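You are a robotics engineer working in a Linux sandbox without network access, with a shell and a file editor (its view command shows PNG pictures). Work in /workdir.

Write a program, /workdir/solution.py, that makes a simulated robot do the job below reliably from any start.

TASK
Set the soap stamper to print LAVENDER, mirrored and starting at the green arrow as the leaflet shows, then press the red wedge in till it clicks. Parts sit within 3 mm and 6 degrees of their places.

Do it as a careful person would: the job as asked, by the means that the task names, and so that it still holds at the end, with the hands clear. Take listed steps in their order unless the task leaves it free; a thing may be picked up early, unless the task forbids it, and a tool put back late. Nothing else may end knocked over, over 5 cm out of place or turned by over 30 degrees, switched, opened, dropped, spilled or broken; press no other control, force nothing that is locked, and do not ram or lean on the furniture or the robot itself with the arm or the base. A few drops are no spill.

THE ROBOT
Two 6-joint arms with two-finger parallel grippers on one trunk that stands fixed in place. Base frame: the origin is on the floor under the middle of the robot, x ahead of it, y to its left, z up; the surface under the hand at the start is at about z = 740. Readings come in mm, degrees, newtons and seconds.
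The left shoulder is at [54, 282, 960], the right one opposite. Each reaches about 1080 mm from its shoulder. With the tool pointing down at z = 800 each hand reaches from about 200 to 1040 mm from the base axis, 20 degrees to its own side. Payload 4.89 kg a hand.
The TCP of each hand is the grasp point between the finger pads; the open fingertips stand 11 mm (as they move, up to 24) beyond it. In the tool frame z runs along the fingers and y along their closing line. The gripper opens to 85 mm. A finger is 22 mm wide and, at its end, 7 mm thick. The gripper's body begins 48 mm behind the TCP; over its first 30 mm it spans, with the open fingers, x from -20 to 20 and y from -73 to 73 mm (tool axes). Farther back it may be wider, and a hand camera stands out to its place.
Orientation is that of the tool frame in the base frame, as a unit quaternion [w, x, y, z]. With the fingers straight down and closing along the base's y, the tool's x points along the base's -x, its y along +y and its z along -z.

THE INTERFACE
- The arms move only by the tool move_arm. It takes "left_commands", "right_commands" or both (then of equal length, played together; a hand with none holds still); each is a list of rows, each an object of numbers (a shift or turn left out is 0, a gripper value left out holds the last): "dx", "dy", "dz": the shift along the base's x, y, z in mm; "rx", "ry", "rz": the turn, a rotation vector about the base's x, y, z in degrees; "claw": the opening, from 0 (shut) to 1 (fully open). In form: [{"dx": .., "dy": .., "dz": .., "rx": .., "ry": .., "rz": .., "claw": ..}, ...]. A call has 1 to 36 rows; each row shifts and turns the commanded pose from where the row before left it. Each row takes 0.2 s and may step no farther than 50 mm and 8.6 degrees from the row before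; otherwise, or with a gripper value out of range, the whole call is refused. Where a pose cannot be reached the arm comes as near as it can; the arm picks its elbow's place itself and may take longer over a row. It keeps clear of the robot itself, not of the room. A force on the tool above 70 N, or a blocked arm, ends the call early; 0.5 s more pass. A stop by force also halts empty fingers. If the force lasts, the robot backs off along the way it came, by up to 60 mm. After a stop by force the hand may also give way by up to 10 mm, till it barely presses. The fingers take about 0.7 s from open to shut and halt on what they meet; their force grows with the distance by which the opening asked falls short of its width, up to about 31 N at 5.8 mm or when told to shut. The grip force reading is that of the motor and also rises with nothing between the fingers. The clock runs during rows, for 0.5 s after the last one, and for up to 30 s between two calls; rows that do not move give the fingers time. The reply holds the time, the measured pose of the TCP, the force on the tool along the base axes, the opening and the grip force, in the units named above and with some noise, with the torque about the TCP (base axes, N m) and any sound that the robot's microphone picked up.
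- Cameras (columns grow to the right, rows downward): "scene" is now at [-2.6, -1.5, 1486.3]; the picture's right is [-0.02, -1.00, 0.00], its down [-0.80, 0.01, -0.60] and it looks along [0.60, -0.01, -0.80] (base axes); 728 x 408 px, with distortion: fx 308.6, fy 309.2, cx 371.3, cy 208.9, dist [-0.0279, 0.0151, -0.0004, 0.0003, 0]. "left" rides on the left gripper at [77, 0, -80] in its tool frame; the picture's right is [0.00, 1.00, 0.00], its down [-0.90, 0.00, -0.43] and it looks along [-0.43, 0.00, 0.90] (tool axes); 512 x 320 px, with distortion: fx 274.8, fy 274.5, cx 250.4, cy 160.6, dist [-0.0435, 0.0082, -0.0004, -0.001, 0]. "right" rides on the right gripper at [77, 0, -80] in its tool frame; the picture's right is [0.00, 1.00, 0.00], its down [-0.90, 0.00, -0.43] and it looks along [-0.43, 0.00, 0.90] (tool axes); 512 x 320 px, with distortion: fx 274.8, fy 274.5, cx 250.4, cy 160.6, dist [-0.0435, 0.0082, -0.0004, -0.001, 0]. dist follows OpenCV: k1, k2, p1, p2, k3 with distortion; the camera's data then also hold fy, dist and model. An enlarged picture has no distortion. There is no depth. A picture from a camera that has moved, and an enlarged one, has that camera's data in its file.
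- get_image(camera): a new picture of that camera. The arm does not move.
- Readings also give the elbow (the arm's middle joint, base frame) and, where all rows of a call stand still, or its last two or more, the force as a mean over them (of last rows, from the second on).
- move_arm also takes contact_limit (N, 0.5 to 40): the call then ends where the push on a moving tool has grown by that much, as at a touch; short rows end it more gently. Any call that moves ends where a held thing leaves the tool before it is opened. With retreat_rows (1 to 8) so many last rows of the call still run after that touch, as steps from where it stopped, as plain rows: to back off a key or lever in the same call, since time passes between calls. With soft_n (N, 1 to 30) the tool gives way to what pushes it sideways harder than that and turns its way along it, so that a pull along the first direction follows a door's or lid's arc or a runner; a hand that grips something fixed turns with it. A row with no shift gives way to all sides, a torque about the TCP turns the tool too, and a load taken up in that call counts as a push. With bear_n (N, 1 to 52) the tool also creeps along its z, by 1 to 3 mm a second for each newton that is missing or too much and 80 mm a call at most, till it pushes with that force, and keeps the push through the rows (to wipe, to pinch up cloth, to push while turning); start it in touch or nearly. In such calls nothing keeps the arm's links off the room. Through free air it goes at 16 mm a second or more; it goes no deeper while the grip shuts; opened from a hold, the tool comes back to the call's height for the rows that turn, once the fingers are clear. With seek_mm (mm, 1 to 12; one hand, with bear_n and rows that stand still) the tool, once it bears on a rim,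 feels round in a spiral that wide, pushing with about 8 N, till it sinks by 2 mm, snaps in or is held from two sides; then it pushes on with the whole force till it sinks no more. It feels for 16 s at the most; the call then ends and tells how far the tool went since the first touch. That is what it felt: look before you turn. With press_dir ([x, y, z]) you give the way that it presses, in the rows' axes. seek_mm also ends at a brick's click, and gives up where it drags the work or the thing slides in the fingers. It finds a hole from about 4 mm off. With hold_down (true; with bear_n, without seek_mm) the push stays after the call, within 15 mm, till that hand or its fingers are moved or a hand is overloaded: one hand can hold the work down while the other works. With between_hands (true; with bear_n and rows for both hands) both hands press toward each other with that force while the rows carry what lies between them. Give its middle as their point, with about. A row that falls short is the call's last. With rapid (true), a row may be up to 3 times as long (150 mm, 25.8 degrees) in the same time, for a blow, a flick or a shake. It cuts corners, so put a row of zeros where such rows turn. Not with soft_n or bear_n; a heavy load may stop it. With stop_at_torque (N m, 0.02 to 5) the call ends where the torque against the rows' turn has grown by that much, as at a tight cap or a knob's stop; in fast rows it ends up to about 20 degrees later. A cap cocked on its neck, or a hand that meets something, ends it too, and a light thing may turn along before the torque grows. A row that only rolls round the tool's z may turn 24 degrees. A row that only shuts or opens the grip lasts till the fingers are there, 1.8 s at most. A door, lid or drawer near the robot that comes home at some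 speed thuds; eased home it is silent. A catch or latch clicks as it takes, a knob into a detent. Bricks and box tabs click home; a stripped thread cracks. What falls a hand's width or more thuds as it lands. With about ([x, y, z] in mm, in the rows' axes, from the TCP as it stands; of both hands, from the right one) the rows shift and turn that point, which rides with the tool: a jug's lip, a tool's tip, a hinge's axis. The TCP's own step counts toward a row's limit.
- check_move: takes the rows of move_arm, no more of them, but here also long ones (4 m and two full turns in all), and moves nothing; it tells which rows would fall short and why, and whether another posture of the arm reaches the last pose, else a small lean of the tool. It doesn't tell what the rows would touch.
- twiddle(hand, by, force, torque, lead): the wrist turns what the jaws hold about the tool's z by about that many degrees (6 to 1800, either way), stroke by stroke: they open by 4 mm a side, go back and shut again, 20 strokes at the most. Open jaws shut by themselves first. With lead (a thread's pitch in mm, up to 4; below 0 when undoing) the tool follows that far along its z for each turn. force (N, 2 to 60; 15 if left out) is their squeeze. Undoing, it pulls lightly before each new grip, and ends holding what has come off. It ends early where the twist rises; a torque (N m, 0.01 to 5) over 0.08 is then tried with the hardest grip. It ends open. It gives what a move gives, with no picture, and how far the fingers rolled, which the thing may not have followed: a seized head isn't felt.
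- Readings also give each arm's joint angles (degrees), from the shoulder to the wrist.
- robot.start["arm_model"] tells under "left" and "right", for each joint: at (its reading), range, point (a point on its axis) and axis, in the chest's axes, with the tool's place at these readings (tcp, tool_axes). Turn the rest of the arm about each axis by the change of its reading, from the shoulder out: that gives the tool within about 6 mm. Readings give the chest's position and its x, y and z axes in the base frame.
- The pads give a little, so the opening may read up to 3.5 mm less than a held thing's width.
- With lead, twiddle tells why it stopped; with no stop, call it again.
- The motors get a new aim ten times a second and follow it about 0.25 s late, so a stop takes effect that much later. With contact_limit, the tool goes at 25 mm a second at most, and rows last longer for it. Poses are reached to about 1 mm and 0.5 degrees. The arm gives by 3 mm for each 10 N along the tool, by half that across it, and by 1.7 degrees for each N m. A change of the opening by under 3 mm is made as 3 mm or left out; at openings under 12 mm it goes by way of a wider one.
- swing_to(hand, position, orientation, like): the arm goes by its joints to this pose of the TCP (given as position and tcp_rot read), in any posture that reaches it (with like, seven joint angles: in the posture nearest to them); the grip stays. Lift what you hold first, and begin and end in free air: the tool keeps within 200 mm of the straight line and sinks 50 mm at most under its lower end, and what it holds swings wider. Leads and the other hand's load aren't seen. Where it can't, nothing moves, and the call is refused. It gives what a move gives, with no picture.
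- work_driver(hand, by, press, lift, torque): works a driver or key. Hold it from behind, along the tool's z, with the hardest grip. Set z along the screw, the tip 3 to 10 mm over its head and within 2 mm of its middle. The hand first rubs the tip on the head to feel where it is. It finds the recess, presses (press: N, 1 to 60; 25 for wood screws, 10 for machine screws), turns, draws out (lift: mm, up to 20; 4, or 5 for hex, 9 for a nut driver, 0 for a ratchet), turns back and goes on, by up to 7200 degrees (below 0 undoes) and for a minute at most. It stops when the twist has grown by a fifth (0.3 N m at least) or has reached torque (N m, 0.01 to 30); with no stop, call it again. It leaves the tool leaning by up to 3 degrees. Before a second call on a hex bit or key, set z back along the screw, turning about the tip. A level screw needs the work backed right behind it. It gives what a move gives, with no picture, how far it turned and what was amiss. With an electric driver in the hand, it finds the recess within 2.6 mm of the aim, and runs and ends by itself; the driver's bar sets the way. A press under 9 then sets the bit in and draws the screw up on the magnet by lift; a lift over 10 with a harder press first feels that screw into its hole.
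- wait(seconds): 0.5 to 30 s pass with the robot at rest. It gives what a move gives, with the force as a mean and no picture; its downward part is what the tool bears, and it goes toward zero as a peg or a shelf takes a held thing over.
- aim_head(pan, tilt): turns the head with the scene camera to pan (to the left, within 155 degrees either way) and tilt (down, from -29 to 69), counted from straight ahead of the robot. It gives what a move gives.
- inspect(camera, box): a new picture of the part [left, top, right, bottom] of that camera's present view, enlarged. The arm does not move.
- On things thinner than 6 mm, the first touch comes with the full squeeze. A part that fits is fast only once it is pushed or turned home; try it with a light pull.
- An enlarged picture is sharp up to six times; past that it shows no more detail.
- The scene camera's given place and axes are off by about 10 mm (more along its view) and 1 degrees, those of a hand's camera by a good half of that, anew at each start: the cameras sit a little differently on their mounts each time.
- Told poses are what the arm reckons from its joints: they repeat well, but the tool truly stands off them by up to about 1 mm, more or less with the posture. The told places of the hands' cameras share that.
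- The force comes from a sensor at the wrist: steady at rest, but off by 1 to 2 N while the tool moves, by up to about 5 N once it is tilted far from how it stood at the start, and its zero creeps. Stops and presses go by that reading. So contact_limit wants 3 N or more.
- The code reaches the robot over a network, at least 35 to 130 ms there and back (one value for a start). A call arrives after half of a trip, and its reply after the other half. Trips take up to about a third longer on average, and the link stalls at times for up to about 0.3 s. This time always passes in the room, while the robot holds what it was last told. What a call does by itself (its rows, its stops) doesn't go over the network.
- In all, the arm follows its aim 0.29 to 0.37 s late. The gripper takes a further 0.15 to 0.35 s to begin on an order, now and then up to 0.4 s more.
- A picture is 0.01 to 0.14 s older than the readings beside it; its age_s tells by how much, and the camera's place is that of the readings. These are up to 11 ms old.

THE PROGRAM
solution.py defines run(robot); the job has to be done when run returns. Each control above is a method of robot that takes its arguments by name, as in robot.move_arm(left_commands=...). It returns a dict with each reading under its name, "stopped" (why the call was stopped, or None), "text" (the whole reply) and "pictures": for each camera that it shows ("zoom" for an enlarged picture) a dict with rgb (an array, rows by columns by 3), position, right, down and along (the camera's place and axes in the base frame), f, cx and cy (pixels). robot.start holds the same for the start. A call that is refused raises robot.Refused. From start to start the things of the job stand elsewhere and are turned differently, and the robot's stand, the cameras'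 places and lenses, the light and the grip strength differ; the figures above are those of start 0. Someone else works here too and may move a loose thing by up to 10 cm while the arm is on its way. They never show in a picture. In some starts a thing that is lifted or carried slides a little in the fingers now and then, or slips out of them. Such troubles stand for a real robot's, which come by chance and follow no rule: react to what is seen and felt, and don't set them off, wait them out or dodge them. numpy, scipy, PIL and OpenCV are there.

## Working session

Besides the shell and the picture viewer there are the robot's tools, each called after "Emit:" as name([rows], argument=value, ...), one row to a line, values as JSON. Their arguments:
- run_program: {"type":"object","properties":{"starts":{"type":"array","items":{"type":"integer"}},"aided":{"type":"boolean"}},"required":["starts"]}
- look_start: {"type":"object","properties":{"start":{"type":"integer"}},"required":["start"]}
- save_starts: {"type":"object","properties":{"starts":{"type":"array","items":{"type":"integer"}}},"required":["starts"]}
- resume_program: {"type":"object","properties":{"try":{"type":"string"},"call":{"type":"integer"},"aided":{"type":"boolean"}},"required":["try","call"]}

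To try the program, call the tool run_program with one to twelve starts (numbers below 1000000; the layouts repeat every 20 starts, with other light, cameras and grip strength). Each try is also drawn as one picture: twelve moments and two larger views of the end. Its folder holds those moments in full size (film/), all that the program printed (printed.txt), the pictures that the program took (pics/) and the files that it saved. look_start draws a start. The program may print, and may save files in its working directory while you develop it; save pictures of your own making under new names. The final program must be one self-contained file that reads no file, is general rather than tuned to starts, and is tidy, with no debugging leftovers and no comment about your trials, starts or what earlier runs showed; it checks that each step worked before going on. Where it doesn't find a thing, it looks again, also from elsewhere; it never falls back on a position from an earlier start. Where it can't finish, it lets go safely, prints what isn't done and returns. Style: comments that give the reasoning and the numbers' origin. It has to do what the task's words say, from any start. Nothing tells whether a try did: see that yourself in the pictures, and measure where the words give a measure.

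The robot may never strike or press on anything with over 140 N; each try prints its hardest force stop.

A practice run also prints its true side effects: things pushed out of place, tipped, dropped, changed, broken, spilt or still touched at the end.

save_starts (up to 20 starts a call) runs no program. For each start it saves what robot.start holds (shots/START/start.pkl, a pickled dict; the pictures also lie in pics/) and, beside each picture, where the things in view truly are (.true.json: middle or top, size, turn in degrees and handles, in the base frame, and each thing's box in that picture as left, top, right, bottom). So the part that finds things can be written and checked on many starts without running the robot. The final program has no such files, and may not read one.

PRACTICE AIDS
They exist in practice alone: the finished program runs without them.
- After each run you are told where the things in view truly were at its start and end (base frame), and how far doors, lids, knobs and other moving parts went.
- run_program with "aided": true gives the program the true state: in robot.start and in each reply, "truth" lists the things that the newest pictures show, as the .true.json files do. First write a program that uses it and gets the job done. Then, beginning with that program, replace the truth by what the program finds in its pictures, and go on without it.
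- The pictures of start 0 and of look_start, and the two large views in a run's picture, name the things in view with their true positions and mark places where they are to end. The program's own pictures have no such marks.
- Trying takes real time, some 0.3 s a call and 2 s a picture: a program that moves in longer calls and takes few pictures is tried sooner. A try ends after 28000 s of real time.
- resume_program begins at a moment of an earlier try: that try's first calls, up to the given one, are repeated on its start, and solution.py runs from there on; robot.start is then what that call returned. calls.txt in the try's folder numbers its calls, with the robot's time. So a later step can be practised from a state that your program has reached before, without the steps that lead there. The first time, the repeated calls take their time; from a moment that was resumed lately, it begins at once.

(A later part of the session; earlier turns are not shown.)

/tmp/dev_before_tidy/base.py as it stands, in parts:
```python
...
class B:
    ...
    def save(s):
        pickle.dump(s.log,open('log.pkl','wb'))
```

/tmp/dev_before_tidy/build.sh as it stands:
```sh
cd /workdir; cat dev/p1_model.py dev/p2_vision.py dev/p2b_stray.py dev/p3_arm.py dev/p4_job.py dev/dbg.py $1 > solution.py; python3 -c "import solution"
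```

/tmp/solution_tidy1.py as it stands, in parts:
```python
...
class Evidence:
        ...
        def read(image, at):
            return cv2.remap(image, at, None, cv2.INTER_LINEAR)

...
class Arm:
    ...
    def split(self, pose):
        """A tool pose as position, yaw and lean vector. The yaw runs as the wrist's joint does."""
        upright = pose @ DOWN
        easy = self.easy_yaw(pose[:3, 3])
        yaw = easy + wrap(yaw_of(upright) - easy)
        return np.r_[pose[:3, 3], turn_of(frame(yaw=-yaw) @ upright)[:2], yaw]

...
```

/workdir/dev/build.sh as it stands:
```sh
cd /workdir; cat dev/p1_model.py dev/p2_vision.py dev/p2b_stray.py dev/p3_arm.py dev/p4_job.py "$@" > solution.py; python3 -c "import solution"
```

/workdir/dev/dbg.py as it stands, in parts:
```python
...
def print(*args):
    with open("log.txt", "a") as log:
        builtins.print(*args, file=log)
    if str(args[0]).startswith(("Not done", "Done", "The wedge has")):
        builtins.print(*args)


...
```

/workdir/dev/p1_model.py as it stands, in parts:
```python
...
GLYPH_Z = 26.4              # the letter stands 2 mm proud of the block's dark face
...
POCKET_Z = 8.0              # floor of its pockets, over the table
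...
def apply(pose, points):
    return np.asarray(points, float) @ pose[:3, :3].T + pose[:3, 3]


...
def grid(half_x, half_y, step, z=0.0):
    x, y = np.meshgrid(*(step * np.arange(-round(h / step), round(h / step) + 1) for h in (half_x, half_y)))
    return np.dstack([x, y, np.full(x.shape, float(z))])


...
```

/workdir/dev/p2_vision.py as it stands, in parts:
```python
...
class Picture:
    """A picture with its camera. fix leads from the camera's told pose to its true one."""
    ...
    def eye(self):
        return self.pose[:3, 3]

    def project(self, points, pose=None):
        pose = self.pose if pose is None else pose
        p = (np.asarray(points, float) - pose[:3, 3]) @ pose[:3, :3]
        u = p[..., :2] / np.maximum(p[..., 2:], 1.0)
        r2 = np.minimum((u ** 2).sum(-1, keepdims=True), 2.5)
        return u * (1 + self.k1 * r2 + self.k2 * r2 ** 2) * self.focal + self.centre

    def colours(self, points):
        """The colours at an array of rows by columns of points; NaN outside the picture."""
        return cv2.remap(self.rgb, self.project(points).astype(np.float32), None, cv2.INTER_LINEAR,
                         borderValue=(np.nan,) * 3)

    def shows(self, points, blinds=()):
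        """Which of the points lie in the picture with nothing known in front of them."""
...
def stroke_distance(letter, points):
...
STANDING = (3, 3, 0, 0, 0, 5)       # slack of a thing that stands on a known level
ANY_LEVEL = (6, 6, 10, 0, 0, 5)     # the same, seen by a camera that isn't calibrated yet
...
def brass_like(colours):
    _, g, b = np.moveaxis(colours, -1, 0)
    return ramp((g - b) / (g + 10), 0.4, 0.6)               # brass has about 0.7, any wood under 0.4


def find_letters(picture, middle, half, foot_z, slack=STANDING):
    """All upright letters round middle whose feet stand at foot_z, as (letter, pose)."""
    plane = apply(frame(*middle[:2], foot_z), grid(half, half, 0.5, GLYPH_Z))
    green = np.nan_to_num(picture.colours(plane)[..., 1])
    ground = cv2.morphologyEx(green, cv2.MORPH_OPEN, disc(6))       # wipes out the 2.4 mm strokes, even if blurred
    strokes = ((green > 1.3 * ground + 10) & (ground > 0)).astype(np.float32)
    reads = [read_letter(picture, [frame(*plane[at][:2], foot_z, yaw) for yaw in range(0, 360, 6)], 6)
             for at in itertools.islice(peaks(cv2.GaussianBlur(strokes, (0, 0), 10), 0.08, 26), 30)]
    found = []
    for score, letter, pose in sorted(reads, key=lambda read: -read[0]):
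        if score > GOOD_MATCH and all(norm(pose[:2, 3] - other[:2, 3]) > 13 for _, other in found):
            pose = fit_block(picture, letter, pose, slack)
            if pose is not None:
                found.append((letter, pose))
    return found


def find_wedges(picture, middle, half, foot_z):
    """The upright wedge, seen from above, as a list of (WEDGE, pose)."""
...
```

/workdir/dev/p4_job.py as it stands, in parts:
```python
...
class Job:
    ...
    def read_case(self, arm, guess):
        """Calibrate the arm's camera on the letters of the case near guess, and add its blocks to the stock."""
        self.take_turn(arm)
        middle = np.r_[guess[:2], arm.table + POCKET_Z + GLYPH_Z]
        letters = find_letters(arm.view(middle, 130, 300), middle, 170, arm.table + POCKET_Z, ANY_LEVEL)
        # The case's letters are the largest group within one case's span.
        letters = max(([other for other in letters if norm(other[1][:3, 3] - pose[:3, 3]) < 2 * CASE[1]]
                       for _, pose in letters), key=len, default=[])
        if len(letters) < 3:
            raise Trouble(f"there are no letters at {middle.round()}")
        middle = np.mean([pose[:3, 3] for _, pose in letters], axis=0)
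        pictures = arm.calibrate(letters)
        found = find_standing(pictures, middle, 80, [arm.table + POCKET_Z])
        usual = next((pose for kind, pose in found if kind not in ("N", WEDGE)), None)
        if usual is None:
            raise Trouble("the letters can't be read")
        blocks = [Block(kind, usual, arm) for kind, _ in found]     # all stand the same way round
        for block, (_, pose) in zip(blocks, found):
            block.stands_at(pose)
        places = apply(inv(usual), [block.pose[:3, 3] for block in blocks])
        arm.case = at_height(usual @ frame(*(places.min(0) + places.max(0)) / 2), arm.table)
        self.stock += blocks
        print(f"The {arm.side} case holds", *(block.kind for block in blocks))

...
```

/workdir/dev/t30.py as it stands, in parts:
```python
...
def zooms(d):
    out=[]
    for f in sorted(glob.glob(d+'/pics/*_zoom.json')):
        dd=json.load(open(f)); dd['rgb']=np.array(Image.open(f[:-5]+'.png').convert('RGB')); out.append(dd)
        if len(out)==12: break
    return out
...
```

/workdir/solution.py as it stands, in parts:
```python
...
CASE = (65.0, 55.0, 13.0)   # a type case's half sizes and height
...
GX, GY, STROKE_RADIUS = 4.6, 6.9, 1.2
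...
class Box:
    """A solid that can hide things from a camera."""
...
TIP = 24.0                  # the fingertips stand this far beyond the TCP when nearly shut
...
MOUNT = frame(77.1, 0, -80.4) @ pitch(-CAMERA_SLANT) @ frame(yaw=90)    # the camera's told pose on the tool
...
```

View /tmp/v.png

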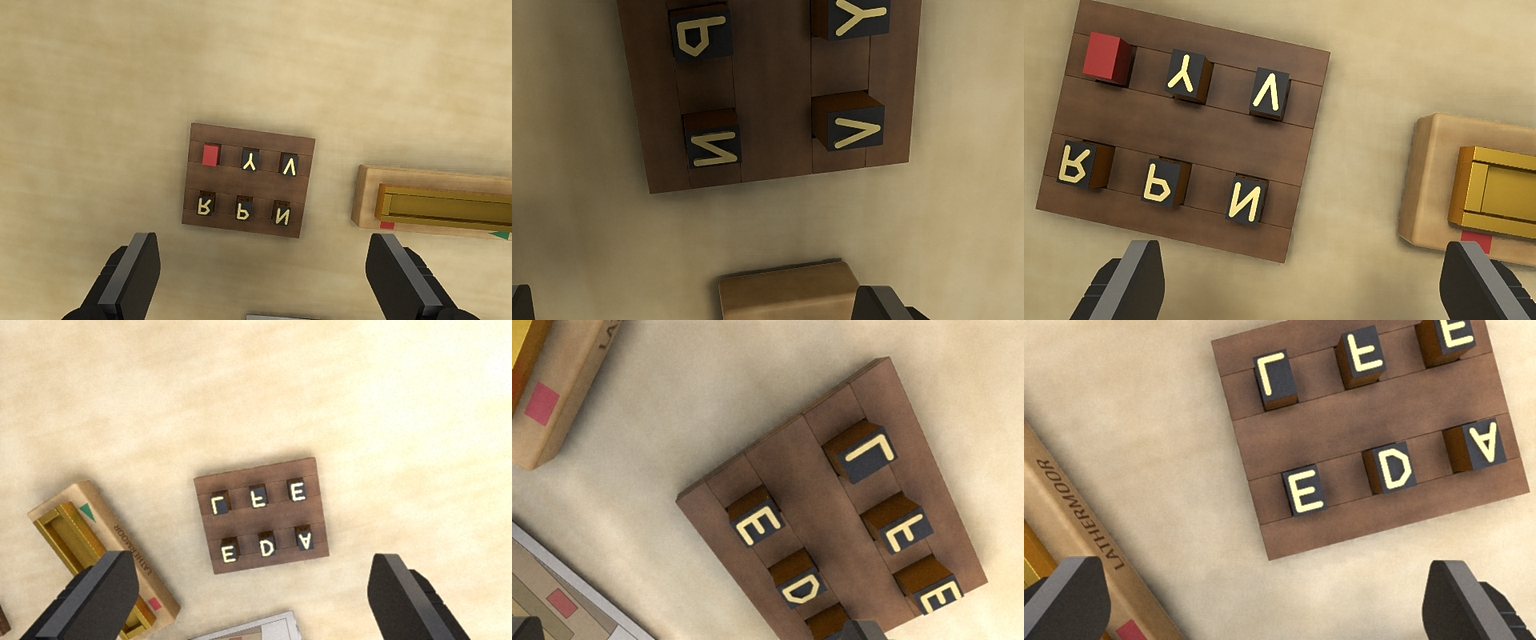

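```bash
cd /workdir && cat > dev/t31.py <<'E'
exec(open('/workdir/dev/t30.py').read().split("if __name__")[0])
import sys
from multiprocessing import Pool
def one(d):
    out=[]
    z=zooms(d)
    for k in (0,6):
        p0=Picture(z[k]); t=(740+POCKET_Z+GLYPH_Z-p0.eye[2])/p0.pose[2,2]; middle=p0.eye+t*p0.pose[:3,2]
        ls=find_letters(p0,middle,170,748,ANY_LEVEL)
        med=np.median([p[:3,3] for _,p in ls],axis=0)
        for l,pose in ls:
            g=grid(6,8.5,1,GLYPH_Z); dist=stroke_distance(l,g); c=p0.colours(apply(pose,g))
            face=c[dist>2.4]; ink=c[dist<0.6]
            near=sum(norm((pose-q)[:2,3])<60 for _,q in ls)-1
            out.append((d[5:],k,l,near,round(float(norm((pose[:3,3]-med)[:2]))),round(float(brass_like(face).mean()),2),round(float(np.median(face[:,1])/np.median(ink[:,1])),2),np.median(face,0).round()))
    return out
if __name__=='__main__':
    ds=sorted(glob.glob('runs/02[35]_*')+glob.glob('runs/01[5-9]_*'))
    with Pool(2) as p: res=sum(p.map(one,ds),[])
    pickle.dump(res,open('/tmp/t31.pkl','wb'))
    print(len(res))
    for r in sorted(res,key=lambda r:-r[5])[:25]: print(r)
    print('far'); 
    for r in res:
        if r[4]>80 or r[3]<2: print(r)
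E
python3 dev/t31.py
```

```text
458
('025_start1010', 0, 'R', np.int64(1), 40, 0.15, 0.28, array([52., 41., 24.], dtype=float32))
('015_start12', 0, 'R', np.int64(1), 42, 0.12, 0.28, array([50., 42., 26.], dtype=float32))
('015_start11', 0, 'R', np.int64(1), 40, 0.07, 0.24, array([48., 39., 27.], dtype=float32))
('023_start251', 0, 'R', np.int64(1), 40, 0.07, 0.21, array([37., 31., 21.], dtype=float32))
('016_start32', 0, 'R', np.int64(1), 41, 0.06, 0.23, array([33., 28., 19.], dtype=float32))
('025_start1002', 0, 'R', np.int64(1), 58, 0.06, 0.24, array([39., 34., 22.], dtype=float32))
('018_start10', 0, 'R', np.int64(1), 40, 0.05, 0.28, array([55., 48., 33.], dtype=float32))
('023_start227', 6, 'E', np.int64(2), 48, 0.05, 0.24, array([49., 45., 30.], dtype=float32))
('025_start1000', 0, 'R', np.int64(1), 41, 0.05, 0.31, array([51., 47., 29.], dtype=float32))
('015_start13', 6, 'R', np.int64(1), 41, 0.04, 0.35, array([51., 49., 31.], dtype=float32))
('016_start22', 0, 'R', np.int64(1), 40, 0.04, 0.25, array([41., 34., 24.], dtype=float32))
('017_start4', 0, 'R', np.int64(1), 42, 0.04, 0.24, array([38., 35., 25.], dtype=float32))
('019_start8', 0, 'R', np.int64(1), 41, 0.04, 0.3, array([47., 41., 26.], dtype=float32))
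('025_start1007', 6, 'L', np.int64(0), 146, 0.04, 0.58, array([150.,  74.,  68.], dtype=float32))
('025_start1010', 0, 'P', np.int64(3), 0, 0.04, 0.28, array([50., 43., 35.], dtype=float32))
('025_start1010', 0, 'N', np.int64(2), 39, 0.04, 0.3, array([60., 47., 30.], dtype=float32))
('025_start1010', 6, 'E', np.int64(2), 50, 0.04, 0.31, array([52., 46., 30.], dtype=float32))
('015_start11', 6, 'E', np.int64(2), 47, 0.03, 0.31, array([67., 55., 39.], dtype=float32))
('015_start12', 0, 'N', np.int64(2), 36, 0.03, 0.29, array([55., 46., 30.], dtype=float32))
('018_start1', 0, 'R', np.int64(1), 66, 0.03, 0.23, array([36., 30., 20.], dtype=float32))
('023_start208', 0, 'R', np.int64(1), 40, 0.03, 0.3, array([48., 43., 30.], dtype=float32))
('023_start218', 0, 'R', np.int64(1), 40, 0.03, 0.23, array([41., 36., 25.], dtype=float32))
('023_start218', 6, 'E', np.int64(2), 48, 0.03, 0.25, array([46., 41., 28.], dtype=float32))
('025_start1000', 6, 'E', np.int64(2), 51, 0.03, 0.27, array([55., 49., 34.], dtype=float32))
('025_start1002', 6, 'E', np.int64(2), 49, 0.03, 0.24, array([44., 38., 26.], dtype=float32))
far
('015_start11', 0, 'R', np.int64(1), 40, 0.07, 0.24, array([48., 39., 27.], dtype=float32))
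('015_start12', 0, 'R', np.int64(1), 42, 0.12, 0.28, array([50., 42., 26.], dtype=float32))
('015_start13', 0, 'R', np.int64(1), 40, 0.0, 0.33, array([45., 43., 30.], dtype=float32))
('015_start13', 6, 'R', np.int64(1), 41, 0.04, 0.35, array([51., 49., 31.], dtype=float32))
('015_start14', 0, 'R', np.int64(1), 42, 0.0, 0.16, array([16., 14., 10.], dtype=float32))
('016_start22', 0, 'R', np.int64(1), 40, 0.04, 0.25, array([41., 34., 24.], dtype=float32))
('016_start23', 0, 'R', np.int64(1), 40, 0.0, 0.33, array([63., 59., 44.], dtype=float32))
('016_start32', 0, 'R', np.int64(1), 41, 0.06, 0.23, array([33., 28., 19.], dtype=float32))
('016_start33', 0, 'R', np.int64(1), 41, 0.01, 0.25, array([53., 46., 37.], dtype=float32))
('016_start35', 0, 'R', np.int64(1), 63, 0.0, 0.4, array([52., 47., 31.], dtype=float32))
('016_start35', 0, 'L', np.int64(0), 119, 0.0, 0.22, array([30., 27., 22.], dtype=float32))
('016_start35', 6, 'L', np.int64(0), 122, 0.0, 0.4, array([55., 52., 45.], dtype=float32))
('016_start36', 0, 'R', np.int64(1), 41, 0.0, 0.28, array([56., 51., 43.], dtype=float32))
('017_start1', 0, 'R', np.int64(1), 42, 0.02, 0.24, array([35., 31., 21.], dtype=float32))
('017_start18', 0, 'R', np.int64(1), 41, 0.0, 0.31, array([49., 46., 33.], dtype=float32))
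('017_start4', 0, 'R', np.int64(1), 42, 0.04, 0.24, array([38., 35., 25.], dtype=float32))
('017_start7', 0, 'R', np.int64(1), 40, 0.02, 0.24, array([31., 29., 21.], dtype=float32))
('018_start1', 0, 'R', np.int64(1), 66, 0.03, 0.23, array([36., 30., 20.], dtype=float32))
('018_start1', 0, 'L', np.int64(0), 171, 0.0, 0.57, array([121.,  48.,  43.], dtype=float32))
('018_start10', 0, 'R', np.int64(1), 40, 0.05, 0.28, array([55., 48., 33.], dtype=float32))
('018_start18', 0, 'R', np.int64(1), 41, 0.0, 0.3, array([47., 44., 33.], dtype=float32))
('018_start19', 0, 'R', np.int64(1), 40, 0.02, 0.26, array([48., 44., 32.], dtype=float32))
('019_start17', 0, 'R', np.int64(1), 42, 0.0, 0.24, array([43., 40., 30.], dtype=float32))
('019_start6', 0, 'R', np.int64(1), 46, 0.0, 0.28, array([42., 38., 28.], dtype=float32))
('019_start8', 0, 'R', np.int64(1), 41, 0.04, 0.3, array([47., 41., 26.], dtype=float32))
('019_start9', 0, 'R', np.int64(1), 43, 0.01, 0.22, array([28., 26., 18.], dtype=float32))
('019_start9', 6, 'R', np.int64(1), 152, 0.0, 0.59, array([70., 69., 61.], dtype=float32))
('019_start9', 6, 'E', np.int64(1), 149, 0.0, 0.6, array([69., 69., 62.], dtype=float32))
('023_start208', 0, 'R', np.int64(1), 40, 0.03, 0.3, array([48., 43., 30.], dtype=float32))
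('023_start210', 0, 'R', np.int64(1), 40, 0.01, 0.26, array([43., 44., 35.], dtype=float32))
('023_start218', 0, 'R', np.int64(1), 40, 0.03, 0.23, array([41., 36., 25.], dtype=float32))
('023_start220', 0, 'R', np.int64(1), 42, 0.0, 0.32, array([68., 67., 50.], dtype=float32))
('023_start227', 0, 'R', np.int64(1), 40, 0.01, 0.21, array([26., 23., 15.], dtype=float32))
('023_start244', 0, 'R', np.int64(1), 42, 0.0, 0.25, array([38., 37., 32.], dtype=float32))
('023_start251', 0, 'R', np.int64(1), 40, 0.07, 0.21, array([37., 31., 21.], dtype=float32))
('025_start1000', 0, 'R', np.int64(1), 41, 0.05, 0.31, array([51., 47., 29.], dtype=float32))
('025_start1001', 0, 'R', np.int64(1), 41, 0.01, 0.29, array([52., 47., 33.], dtype=float32))
('025_start1002', 0, 'R', np.int64(1), 58, 0.06, 0.24, array([39., 34., 22.], dtype=float32))
('025_start1002', 0, 'L', np.int64(0), 119, 0.01, 0.47, array([146.,  62.,  43.], dtype=float32))
('025_start1003', 0, 'R', np.int64(1), 40, 0.0, 0.27, array([60., 56., 48.], dtype=float32))
('025_start1004', 0, 'R', np.int64(1), 41, 0.0, 0.25, array([38., 30., 21.], dtype=float32))
('025_start1005', 0, 'R', np.int64(1), 40, 0.03, 0.24, array([45., 37., 26.], dtype=float32))
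('025_start1006', 0, 'R', np.int64(1), 46, 0.01, 0.4, array([62., 57., 38.], dtype=float32))
('025_start1007', 0, 'R', np.int64(1), 42, 0.0, 0.3, array([45., 43., 33.], dtype=float32))
('025_start1007', 6, 'L', np.int64(0), 146, 0.04, 0.58, array([150.,  74.,  68.], dtype=float32))
('025_start1008', 0, 'R', np.int64(1), 38, 0.01, 0.36, array([57., 51., 34.], dtype=float32))
('025_start1009', 0, 'R', np.int64(1), 43, 0.01, 0.21, array([33., 30., 22.], dtype=float32))
('025_start1010', 0, 'R', np.int64(1), 40, 0.15, 0.28, array([52., 41., 24.], dtype=float32))
('025_start1011', 0, 'R', np.int64(1), 65, 0.0, 0.25, array([37., 36., 29.], dtype=float32))
('025_start1011', 0, 'L', np.int64(0), 121, 0.0, 0.57, array([139.,  65.,  63.], dtype=float32))
```

```bash
cd /workdir && cat > dev/t32.py <<'E'
exec(open('/workdir/dev/t30.py').read().split("if __name__")[0])
from multiprocessing import Pool
def one(d):
    out=[]
    z=zooms(d)
    for k in (0,1,3,5,6,8,10,11):
        p0=Picture(z[k]); t=(740+POCKET_Z+GLYPH_Z-p0.eye[2])/p0.pose[2,2]; middle=p0.eye+t*p0.pose[:3,2]
        ls=find_letters(p0,middle,170 if k in (0,6) else 80,748,ANY_LEVEL)
        if not ls: continue
        med=np.median([p[:3,3] for _,p in ls],axis=0)
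        for l,pose in ls:
            g=grid(6,8.5,1,GLYPH_Z); dist=stroke_distance(l,g); c=p0.colours(apply(pose,g))
            out.append((d[5:],k,l,round(float(norm((pose[:3,3]-med)[:2]))),round(float(np.median(c[dist>2.4,0])/np.median(c[dist<0.6,0])),2)))
    return out
if __name__=='__main__':
    ds=sorted(glob.glob('runs/02[35]_*')+glob.glob('runs/01[5-9]_*'))
    with Pool(2) as p: res=sum(p.map(one,ds),[])
    print(len(res), np.nanpercentile([r[4] for r in res if r[3]<80],[50,90,99,100]))
    print(sorted([r for r in res if r[3]<80],key=lambda r:-r[4])[:8])
    print([r for r in res if r[3]>=80])
E
python3 dev/t32.py
```

```text
multiprocessing.pool.RemoteTraceback: 
"""
Traceback (most recent call last):
  File "/workdir/dev/t32.py", line 7, in one
    p0=Picture(z[k]); t=(740+POCKET_Z+GLYPH_Z-p0.eye[2])/p0.pose[2,2]; middle=p0.eye+t*p0.pose[:3,2]
               ~^^^
IndexError: list index out of range
"""

The above exception was the direct cause of the following exception:

Traceback (most recent call last):
  File "/workdir/dev/t32.py", line 17, in <module>
    with Pool(2) as p: res=sum(p.map(one,ds),[])
                               ~~~~~^^^^^^^^
IndexError: list index out of range
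```

```bash
cd /workdir && sed -i 's/        p0=Picture(z\[k\]); t=/        if k>=len(z): continue\n        p0=Picture(z[k]); t=/' dev/t32.py && python3 dev/t32.py
```

```text
Still running in the background as job /tmp/bash_jobs.1000/e1c890bb290c (pid 6850).
```

```bash
cat /tmp/bash_jobs.1000/e1c890bb290c/stdout /tmp/bash_jobs.1000/e1c890bb290c/stderr | cut -c1-2500
```

```text
1741 [0.24 0.3  0.39 0.71]
[('017_start1', 3, 'L', 33, 0.71), ('018_start1', 3, 'L', 33, 0.7), ('019_start6', 3, 'L', 35, 0.67), ('023_start210', 3, 'L', 32, 0.67), ('016_start32', 3, 'L', 32, 0.66), ('016_start33', 3, 'L', 29, 0.64), ('018_start10', 3, 'L', 32, 0.6), ('019_start8', 6, 'E', 46, 0.44)]
[('016_start35', 0, 'L', 119, 0.21), ('016_start35', 6, 'L', 122, 0.35), ('017_start4', 1, 'L', 92, 0.35), ('018_start1', 0, 'L', 171, 1.1), ('019_start9', 6, 'R', 152, 0.58), ('019_start9', 6, 'E', 149, 0.59), ('025_start1002', 0, 'L', 119, 0.94), ('025_start1007', 6, 'L', 146, 0.86), ('025_start1007', 10, 'L', 98, 0.95), ('025_start1011', 0, 'L', 121, 0.92)]
```

```bash
cd /workdir && cat > dev/sheet2.py <<'E'
import sys,glob,cv2,numpy as np
from PIL import Image
d,a,b=sys.argv[1],int(sys.argv[2]),int(sys.argv[3])
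fs=[f for f in sorted(glob.glob(d+'/pics/*.png')) if a<=int(f.split('/')[-1][:3])<=b]
ims=[]
for f in fs:
    im=cv2.resize(np.array(Image.open(f).convert('RGB')),(256,160),interpolation=cv2.INTER_AREA)
    cv2.putText(im,f.split('/')[-1][:3],(2,14),0,0.5,(0,0,255),2); ims.append(im)
while len(ims)%6: ims.append(ims[0]*0)
Image.fromarray(np.vstack([np.hstack(ims[i:i+6]) for i in range(0,len(ims),6)])).save(sys.argv[4])
print(len(fs))
E
ls runs/025_start1010/pics/*.png | tail -n 45 | xargs -n1 basename | cut -c1-3 | tr '\n' ' '; python3 dev/sheet2.py runs/025_start1010 255 370 /tmp/a.png; python3 dev/sheet2.py runs/025_start1006 165 300 /tmp/b.png
```

```text
213 216 219 224 226 227 230 240 244 247 252 255 257 259 261 263 265 268 277 279 281 283 286 288 290 306 308 310 312 315 318 323 325 326 329 338 342 345 349 351 352 355 362 364 380 33
40
```

View /tmp/a.png

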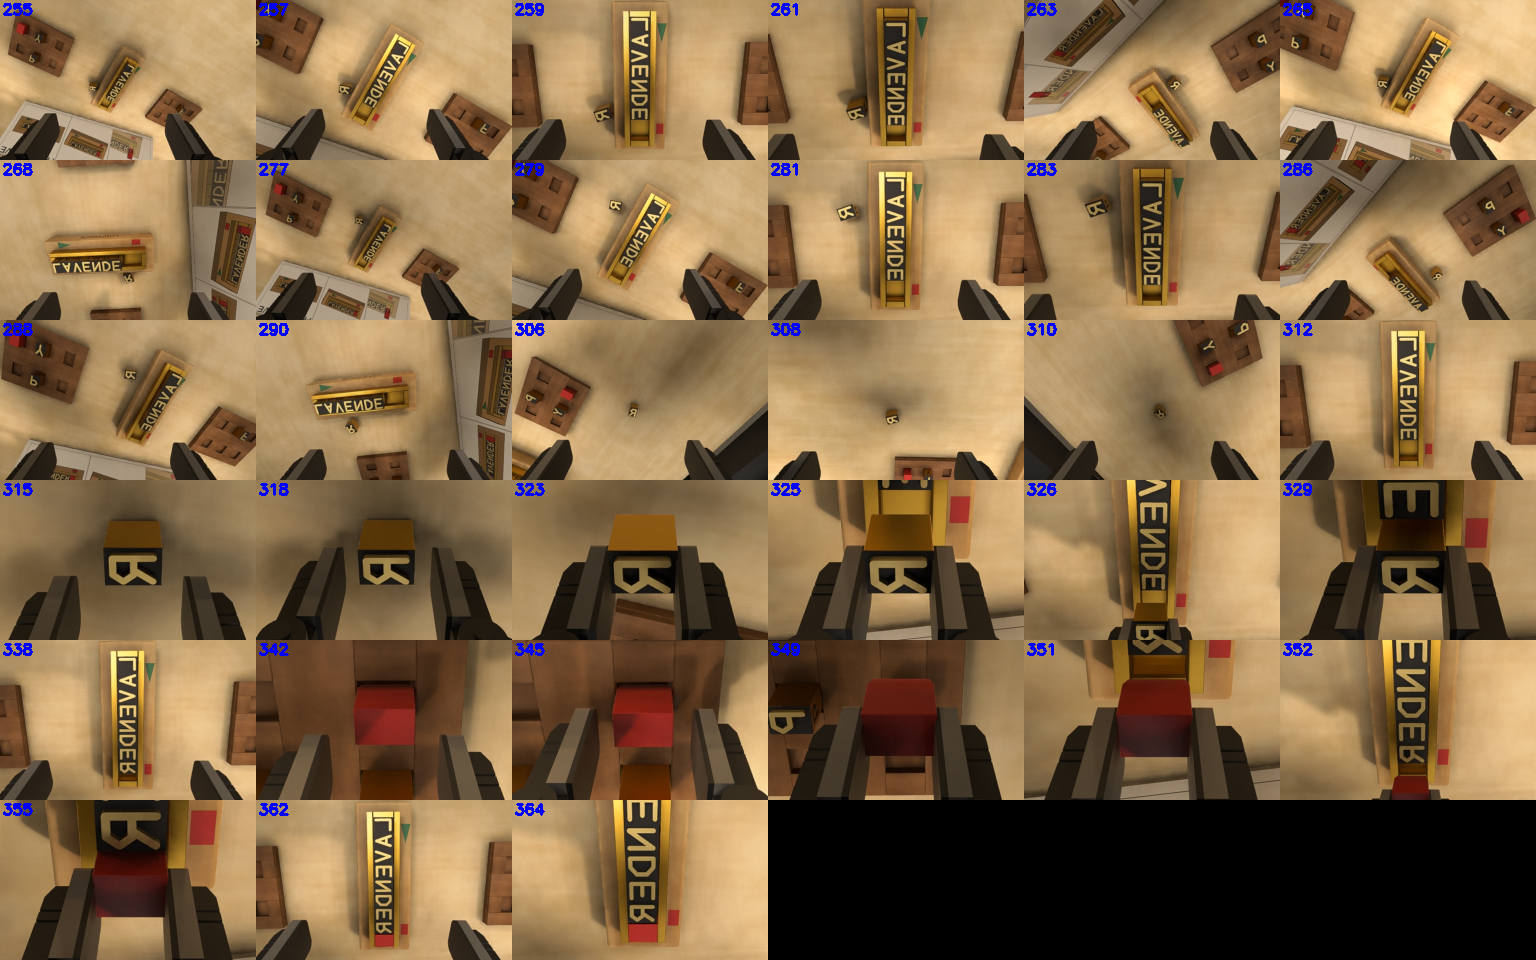

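View /tmp/b.png

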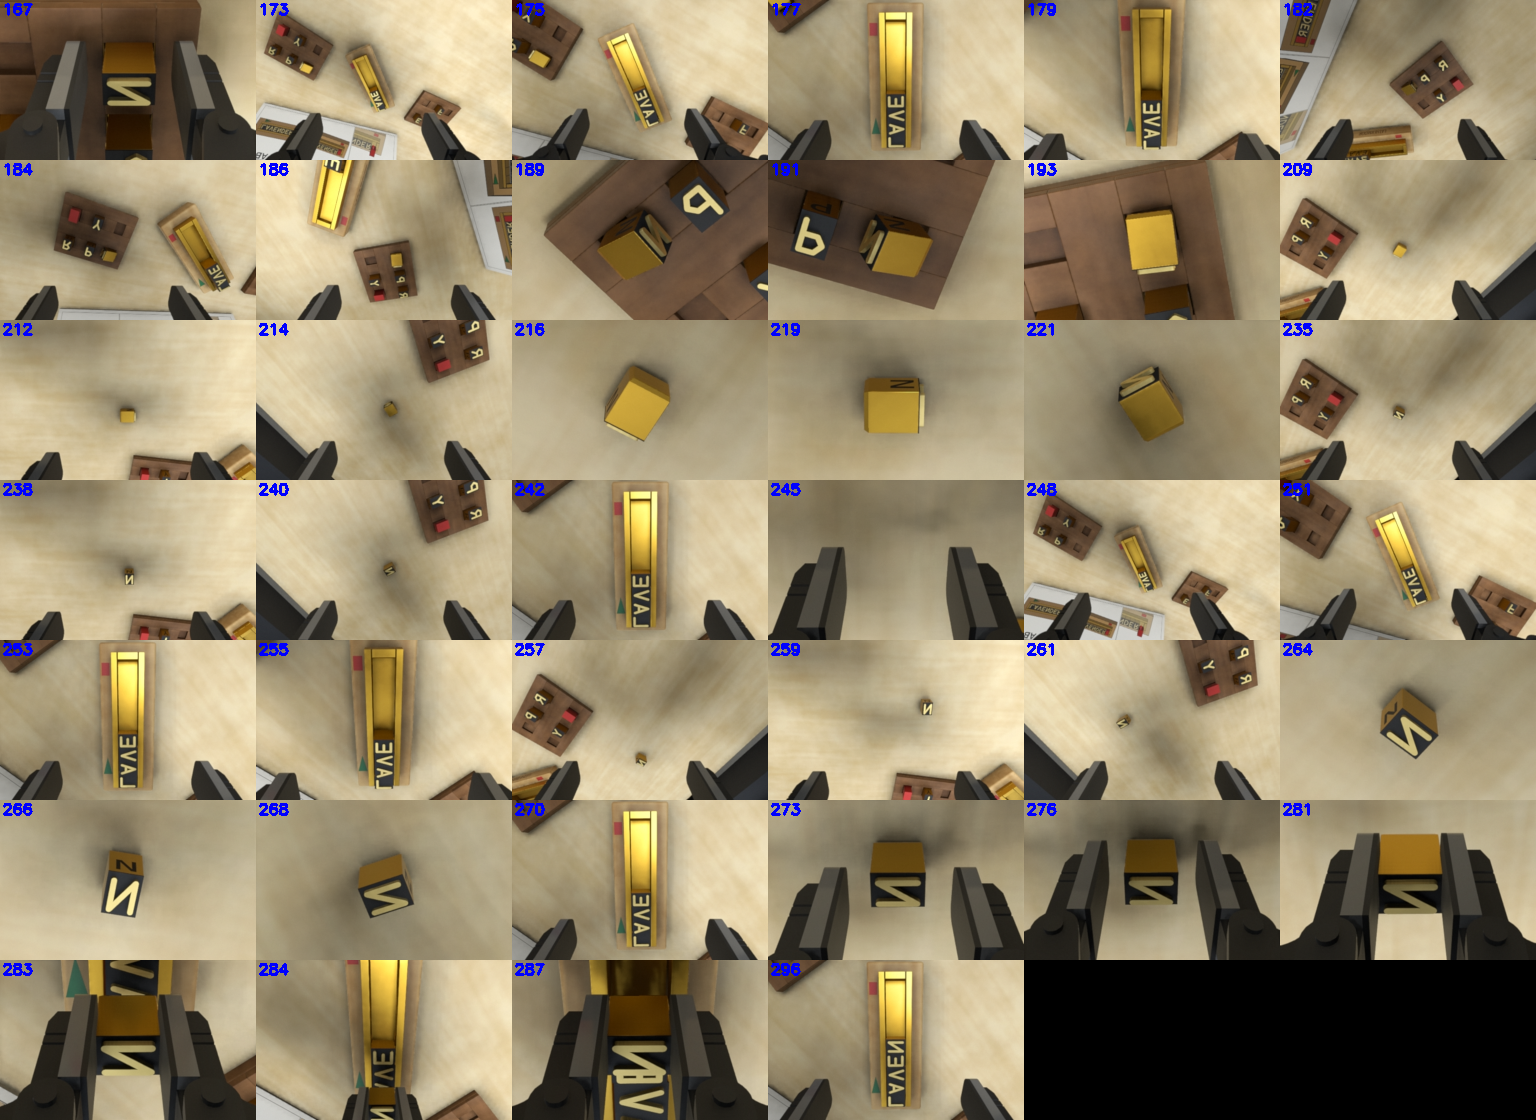

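```bash
cd /workdir && python3 - <<'E'
p='dev/p2_vision.py'
s=open(p).read()
old='''def find_letters(picture, middle, half, foot_z, slack=STANDING):'''
new='''def on_dark_face(picture, letter, pose):
    """A bright corner, as round the red mark, passes for an L. But a block's face is far darker than its letter."""
    patch = grid(6, 8.5, 1, GLYPH_Z)
    red, distance = np.nan_to_num(picture.colours(apply(pose, patch))[..., 0]), stroke_distance(letter, patch)
    face, ink = np.median(red[distance > 2 * STROKE_RADIUS]), np.median(red[distance < STROKE_RADIUS / 2])
    return face < 0.55 * ink        # a face has under 0.45 of the letter's red, a red ground over 0.6


def find_letters(picture, middle, half, foot_z, slack=STANDING):'''
assert old in s
s=s.replace(old,new)
old='''            if pose is not None:
                found.append((letter, pose))
    return found


def find_wedges'''
new='''            # The fingers have bright corners on a dark ground too.
            if pose is not None and on_dark_face(picture, letter, pose) and picture.shows(apply(pose, (0, 0, GLYPH_Z))):
                found.append((letter, pose))
    return found


def find_wedges'''
assert old in s
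s=s.replace(old,new)
open(p,'w').write(s)
p='dev/p4_job.py'
s=open(p).read()
old='''        # The case's letters are the largest group within one case's span.
        letters = max(([other for other in letters if norm(other[1][:3, 3] - pose[:3, 3]) < 2 * CASE[1]]'''
new='''        # The case's letters are the largest group: from a middle pocket, the farthest one is 66 mm away.
        letters = max(([other for other in letters if norm((other[1] - pose)[:2, 3]) < 80]'''
assert old in s
s=s.replace(old,new)
open(p,'w').write(s)
E
sh dev/build.sh; awk 'length>120' solution.py
cat > /tmp/t.py <<'E'
exec(open('/workdir/dev/t30.py').read().split("if __name__")[0])
for d,k in (('runs/025_start1002',0),('runs/025_start1007',6),('runs/016_start35',0),('runs/016_start35',6),('runs/019_start9',6),('runs/025_start1011',0),('runs/017_start4',1),('runs/017_start1',3)):
    p0=Picture(zooms(d)[k]); T=p0.told@inv(MOUNT); gap=42.5
    p0.blinds=[Box(T, (-13, gap - 1, -60), (13, gap + 14, TIP + 2)),Box(T, (-13, -gap - 14, -60), (13, -gap + 1, TIP + 2)),Box(T, (-22, gap, -60), (22, 75, -8)), Box(T, (-22, -75, -60), (22, -gap, -8))]
    t=(740+POCKET_Z+GLYPH_Z-p0.eye[2])/p0.pose[2,2]; middle=p0.eye+t*p0.pose[:3,2]
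    ls=find_letters(p0,middle,170,748,ANY_LEVEL)
    g=max(([o for o in ls if norm((o[1]-pose)[:2,3])<80] for _,pose in ls),key=len)
    print(d,k,[(l,*p0.project(apply(p,(0,0,GLYPH_Z))).round().astype(int).tolist()) for l,p in ls],''.join(l for l,_ in g))
E
python3 /tmp/t.py
```

```text
runs/025_start1002 0 [('P', 243, 211), ('Y', 250, 161), ('V', 290, 166), ('N', 282, 216), ('R', 204, 206)] PYVNR
runs/025_start1007 6 [('L', 218, 185), ('F', 258, 178), ('A', 305, 221), ('E', 297, 172), ('D', 267, 228), ('E', 228, 234)] LFAEDE
runs/016_start35 0 [('P', 211, 212), ('Y', 233, 165), ('V', 271, 183), ('R', 173, 195), ('N', 247, 229)] PYVRN
runs/016_start35 6 [('F', 258, 169), ('L', 218, 176), ('A', 307, 212), ('E', 229, 226), ('E', 299, 161), ('D', 268, 219)] FLAEED
runs/019_start9 6 [('L', 210, 150), ('F', 247, 135), ('E', 285, 121), ('A', 302, 169), ('E', 230, 196), ('D', 266, 183)] LFEAED
runs/025_start1011 0 [('V', 257, 162), ('Y', 216, 156), ('P', 209, 207), ('R', 168, 201), ('N', 248, 214)] VYPRN
runs/017_start4 1 [('P', 209, 205), ('Y', 323, 169), ('R', 179, 120), ('V', 339, 245), ('N', 234, 275)] PYRVN
runs/017_start1 3 [('P', 291, 211), ('V', 242, 76), ('Y', 195, 152), ('N', 339, 138), ('R', 244, 282)] PVYNR
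```

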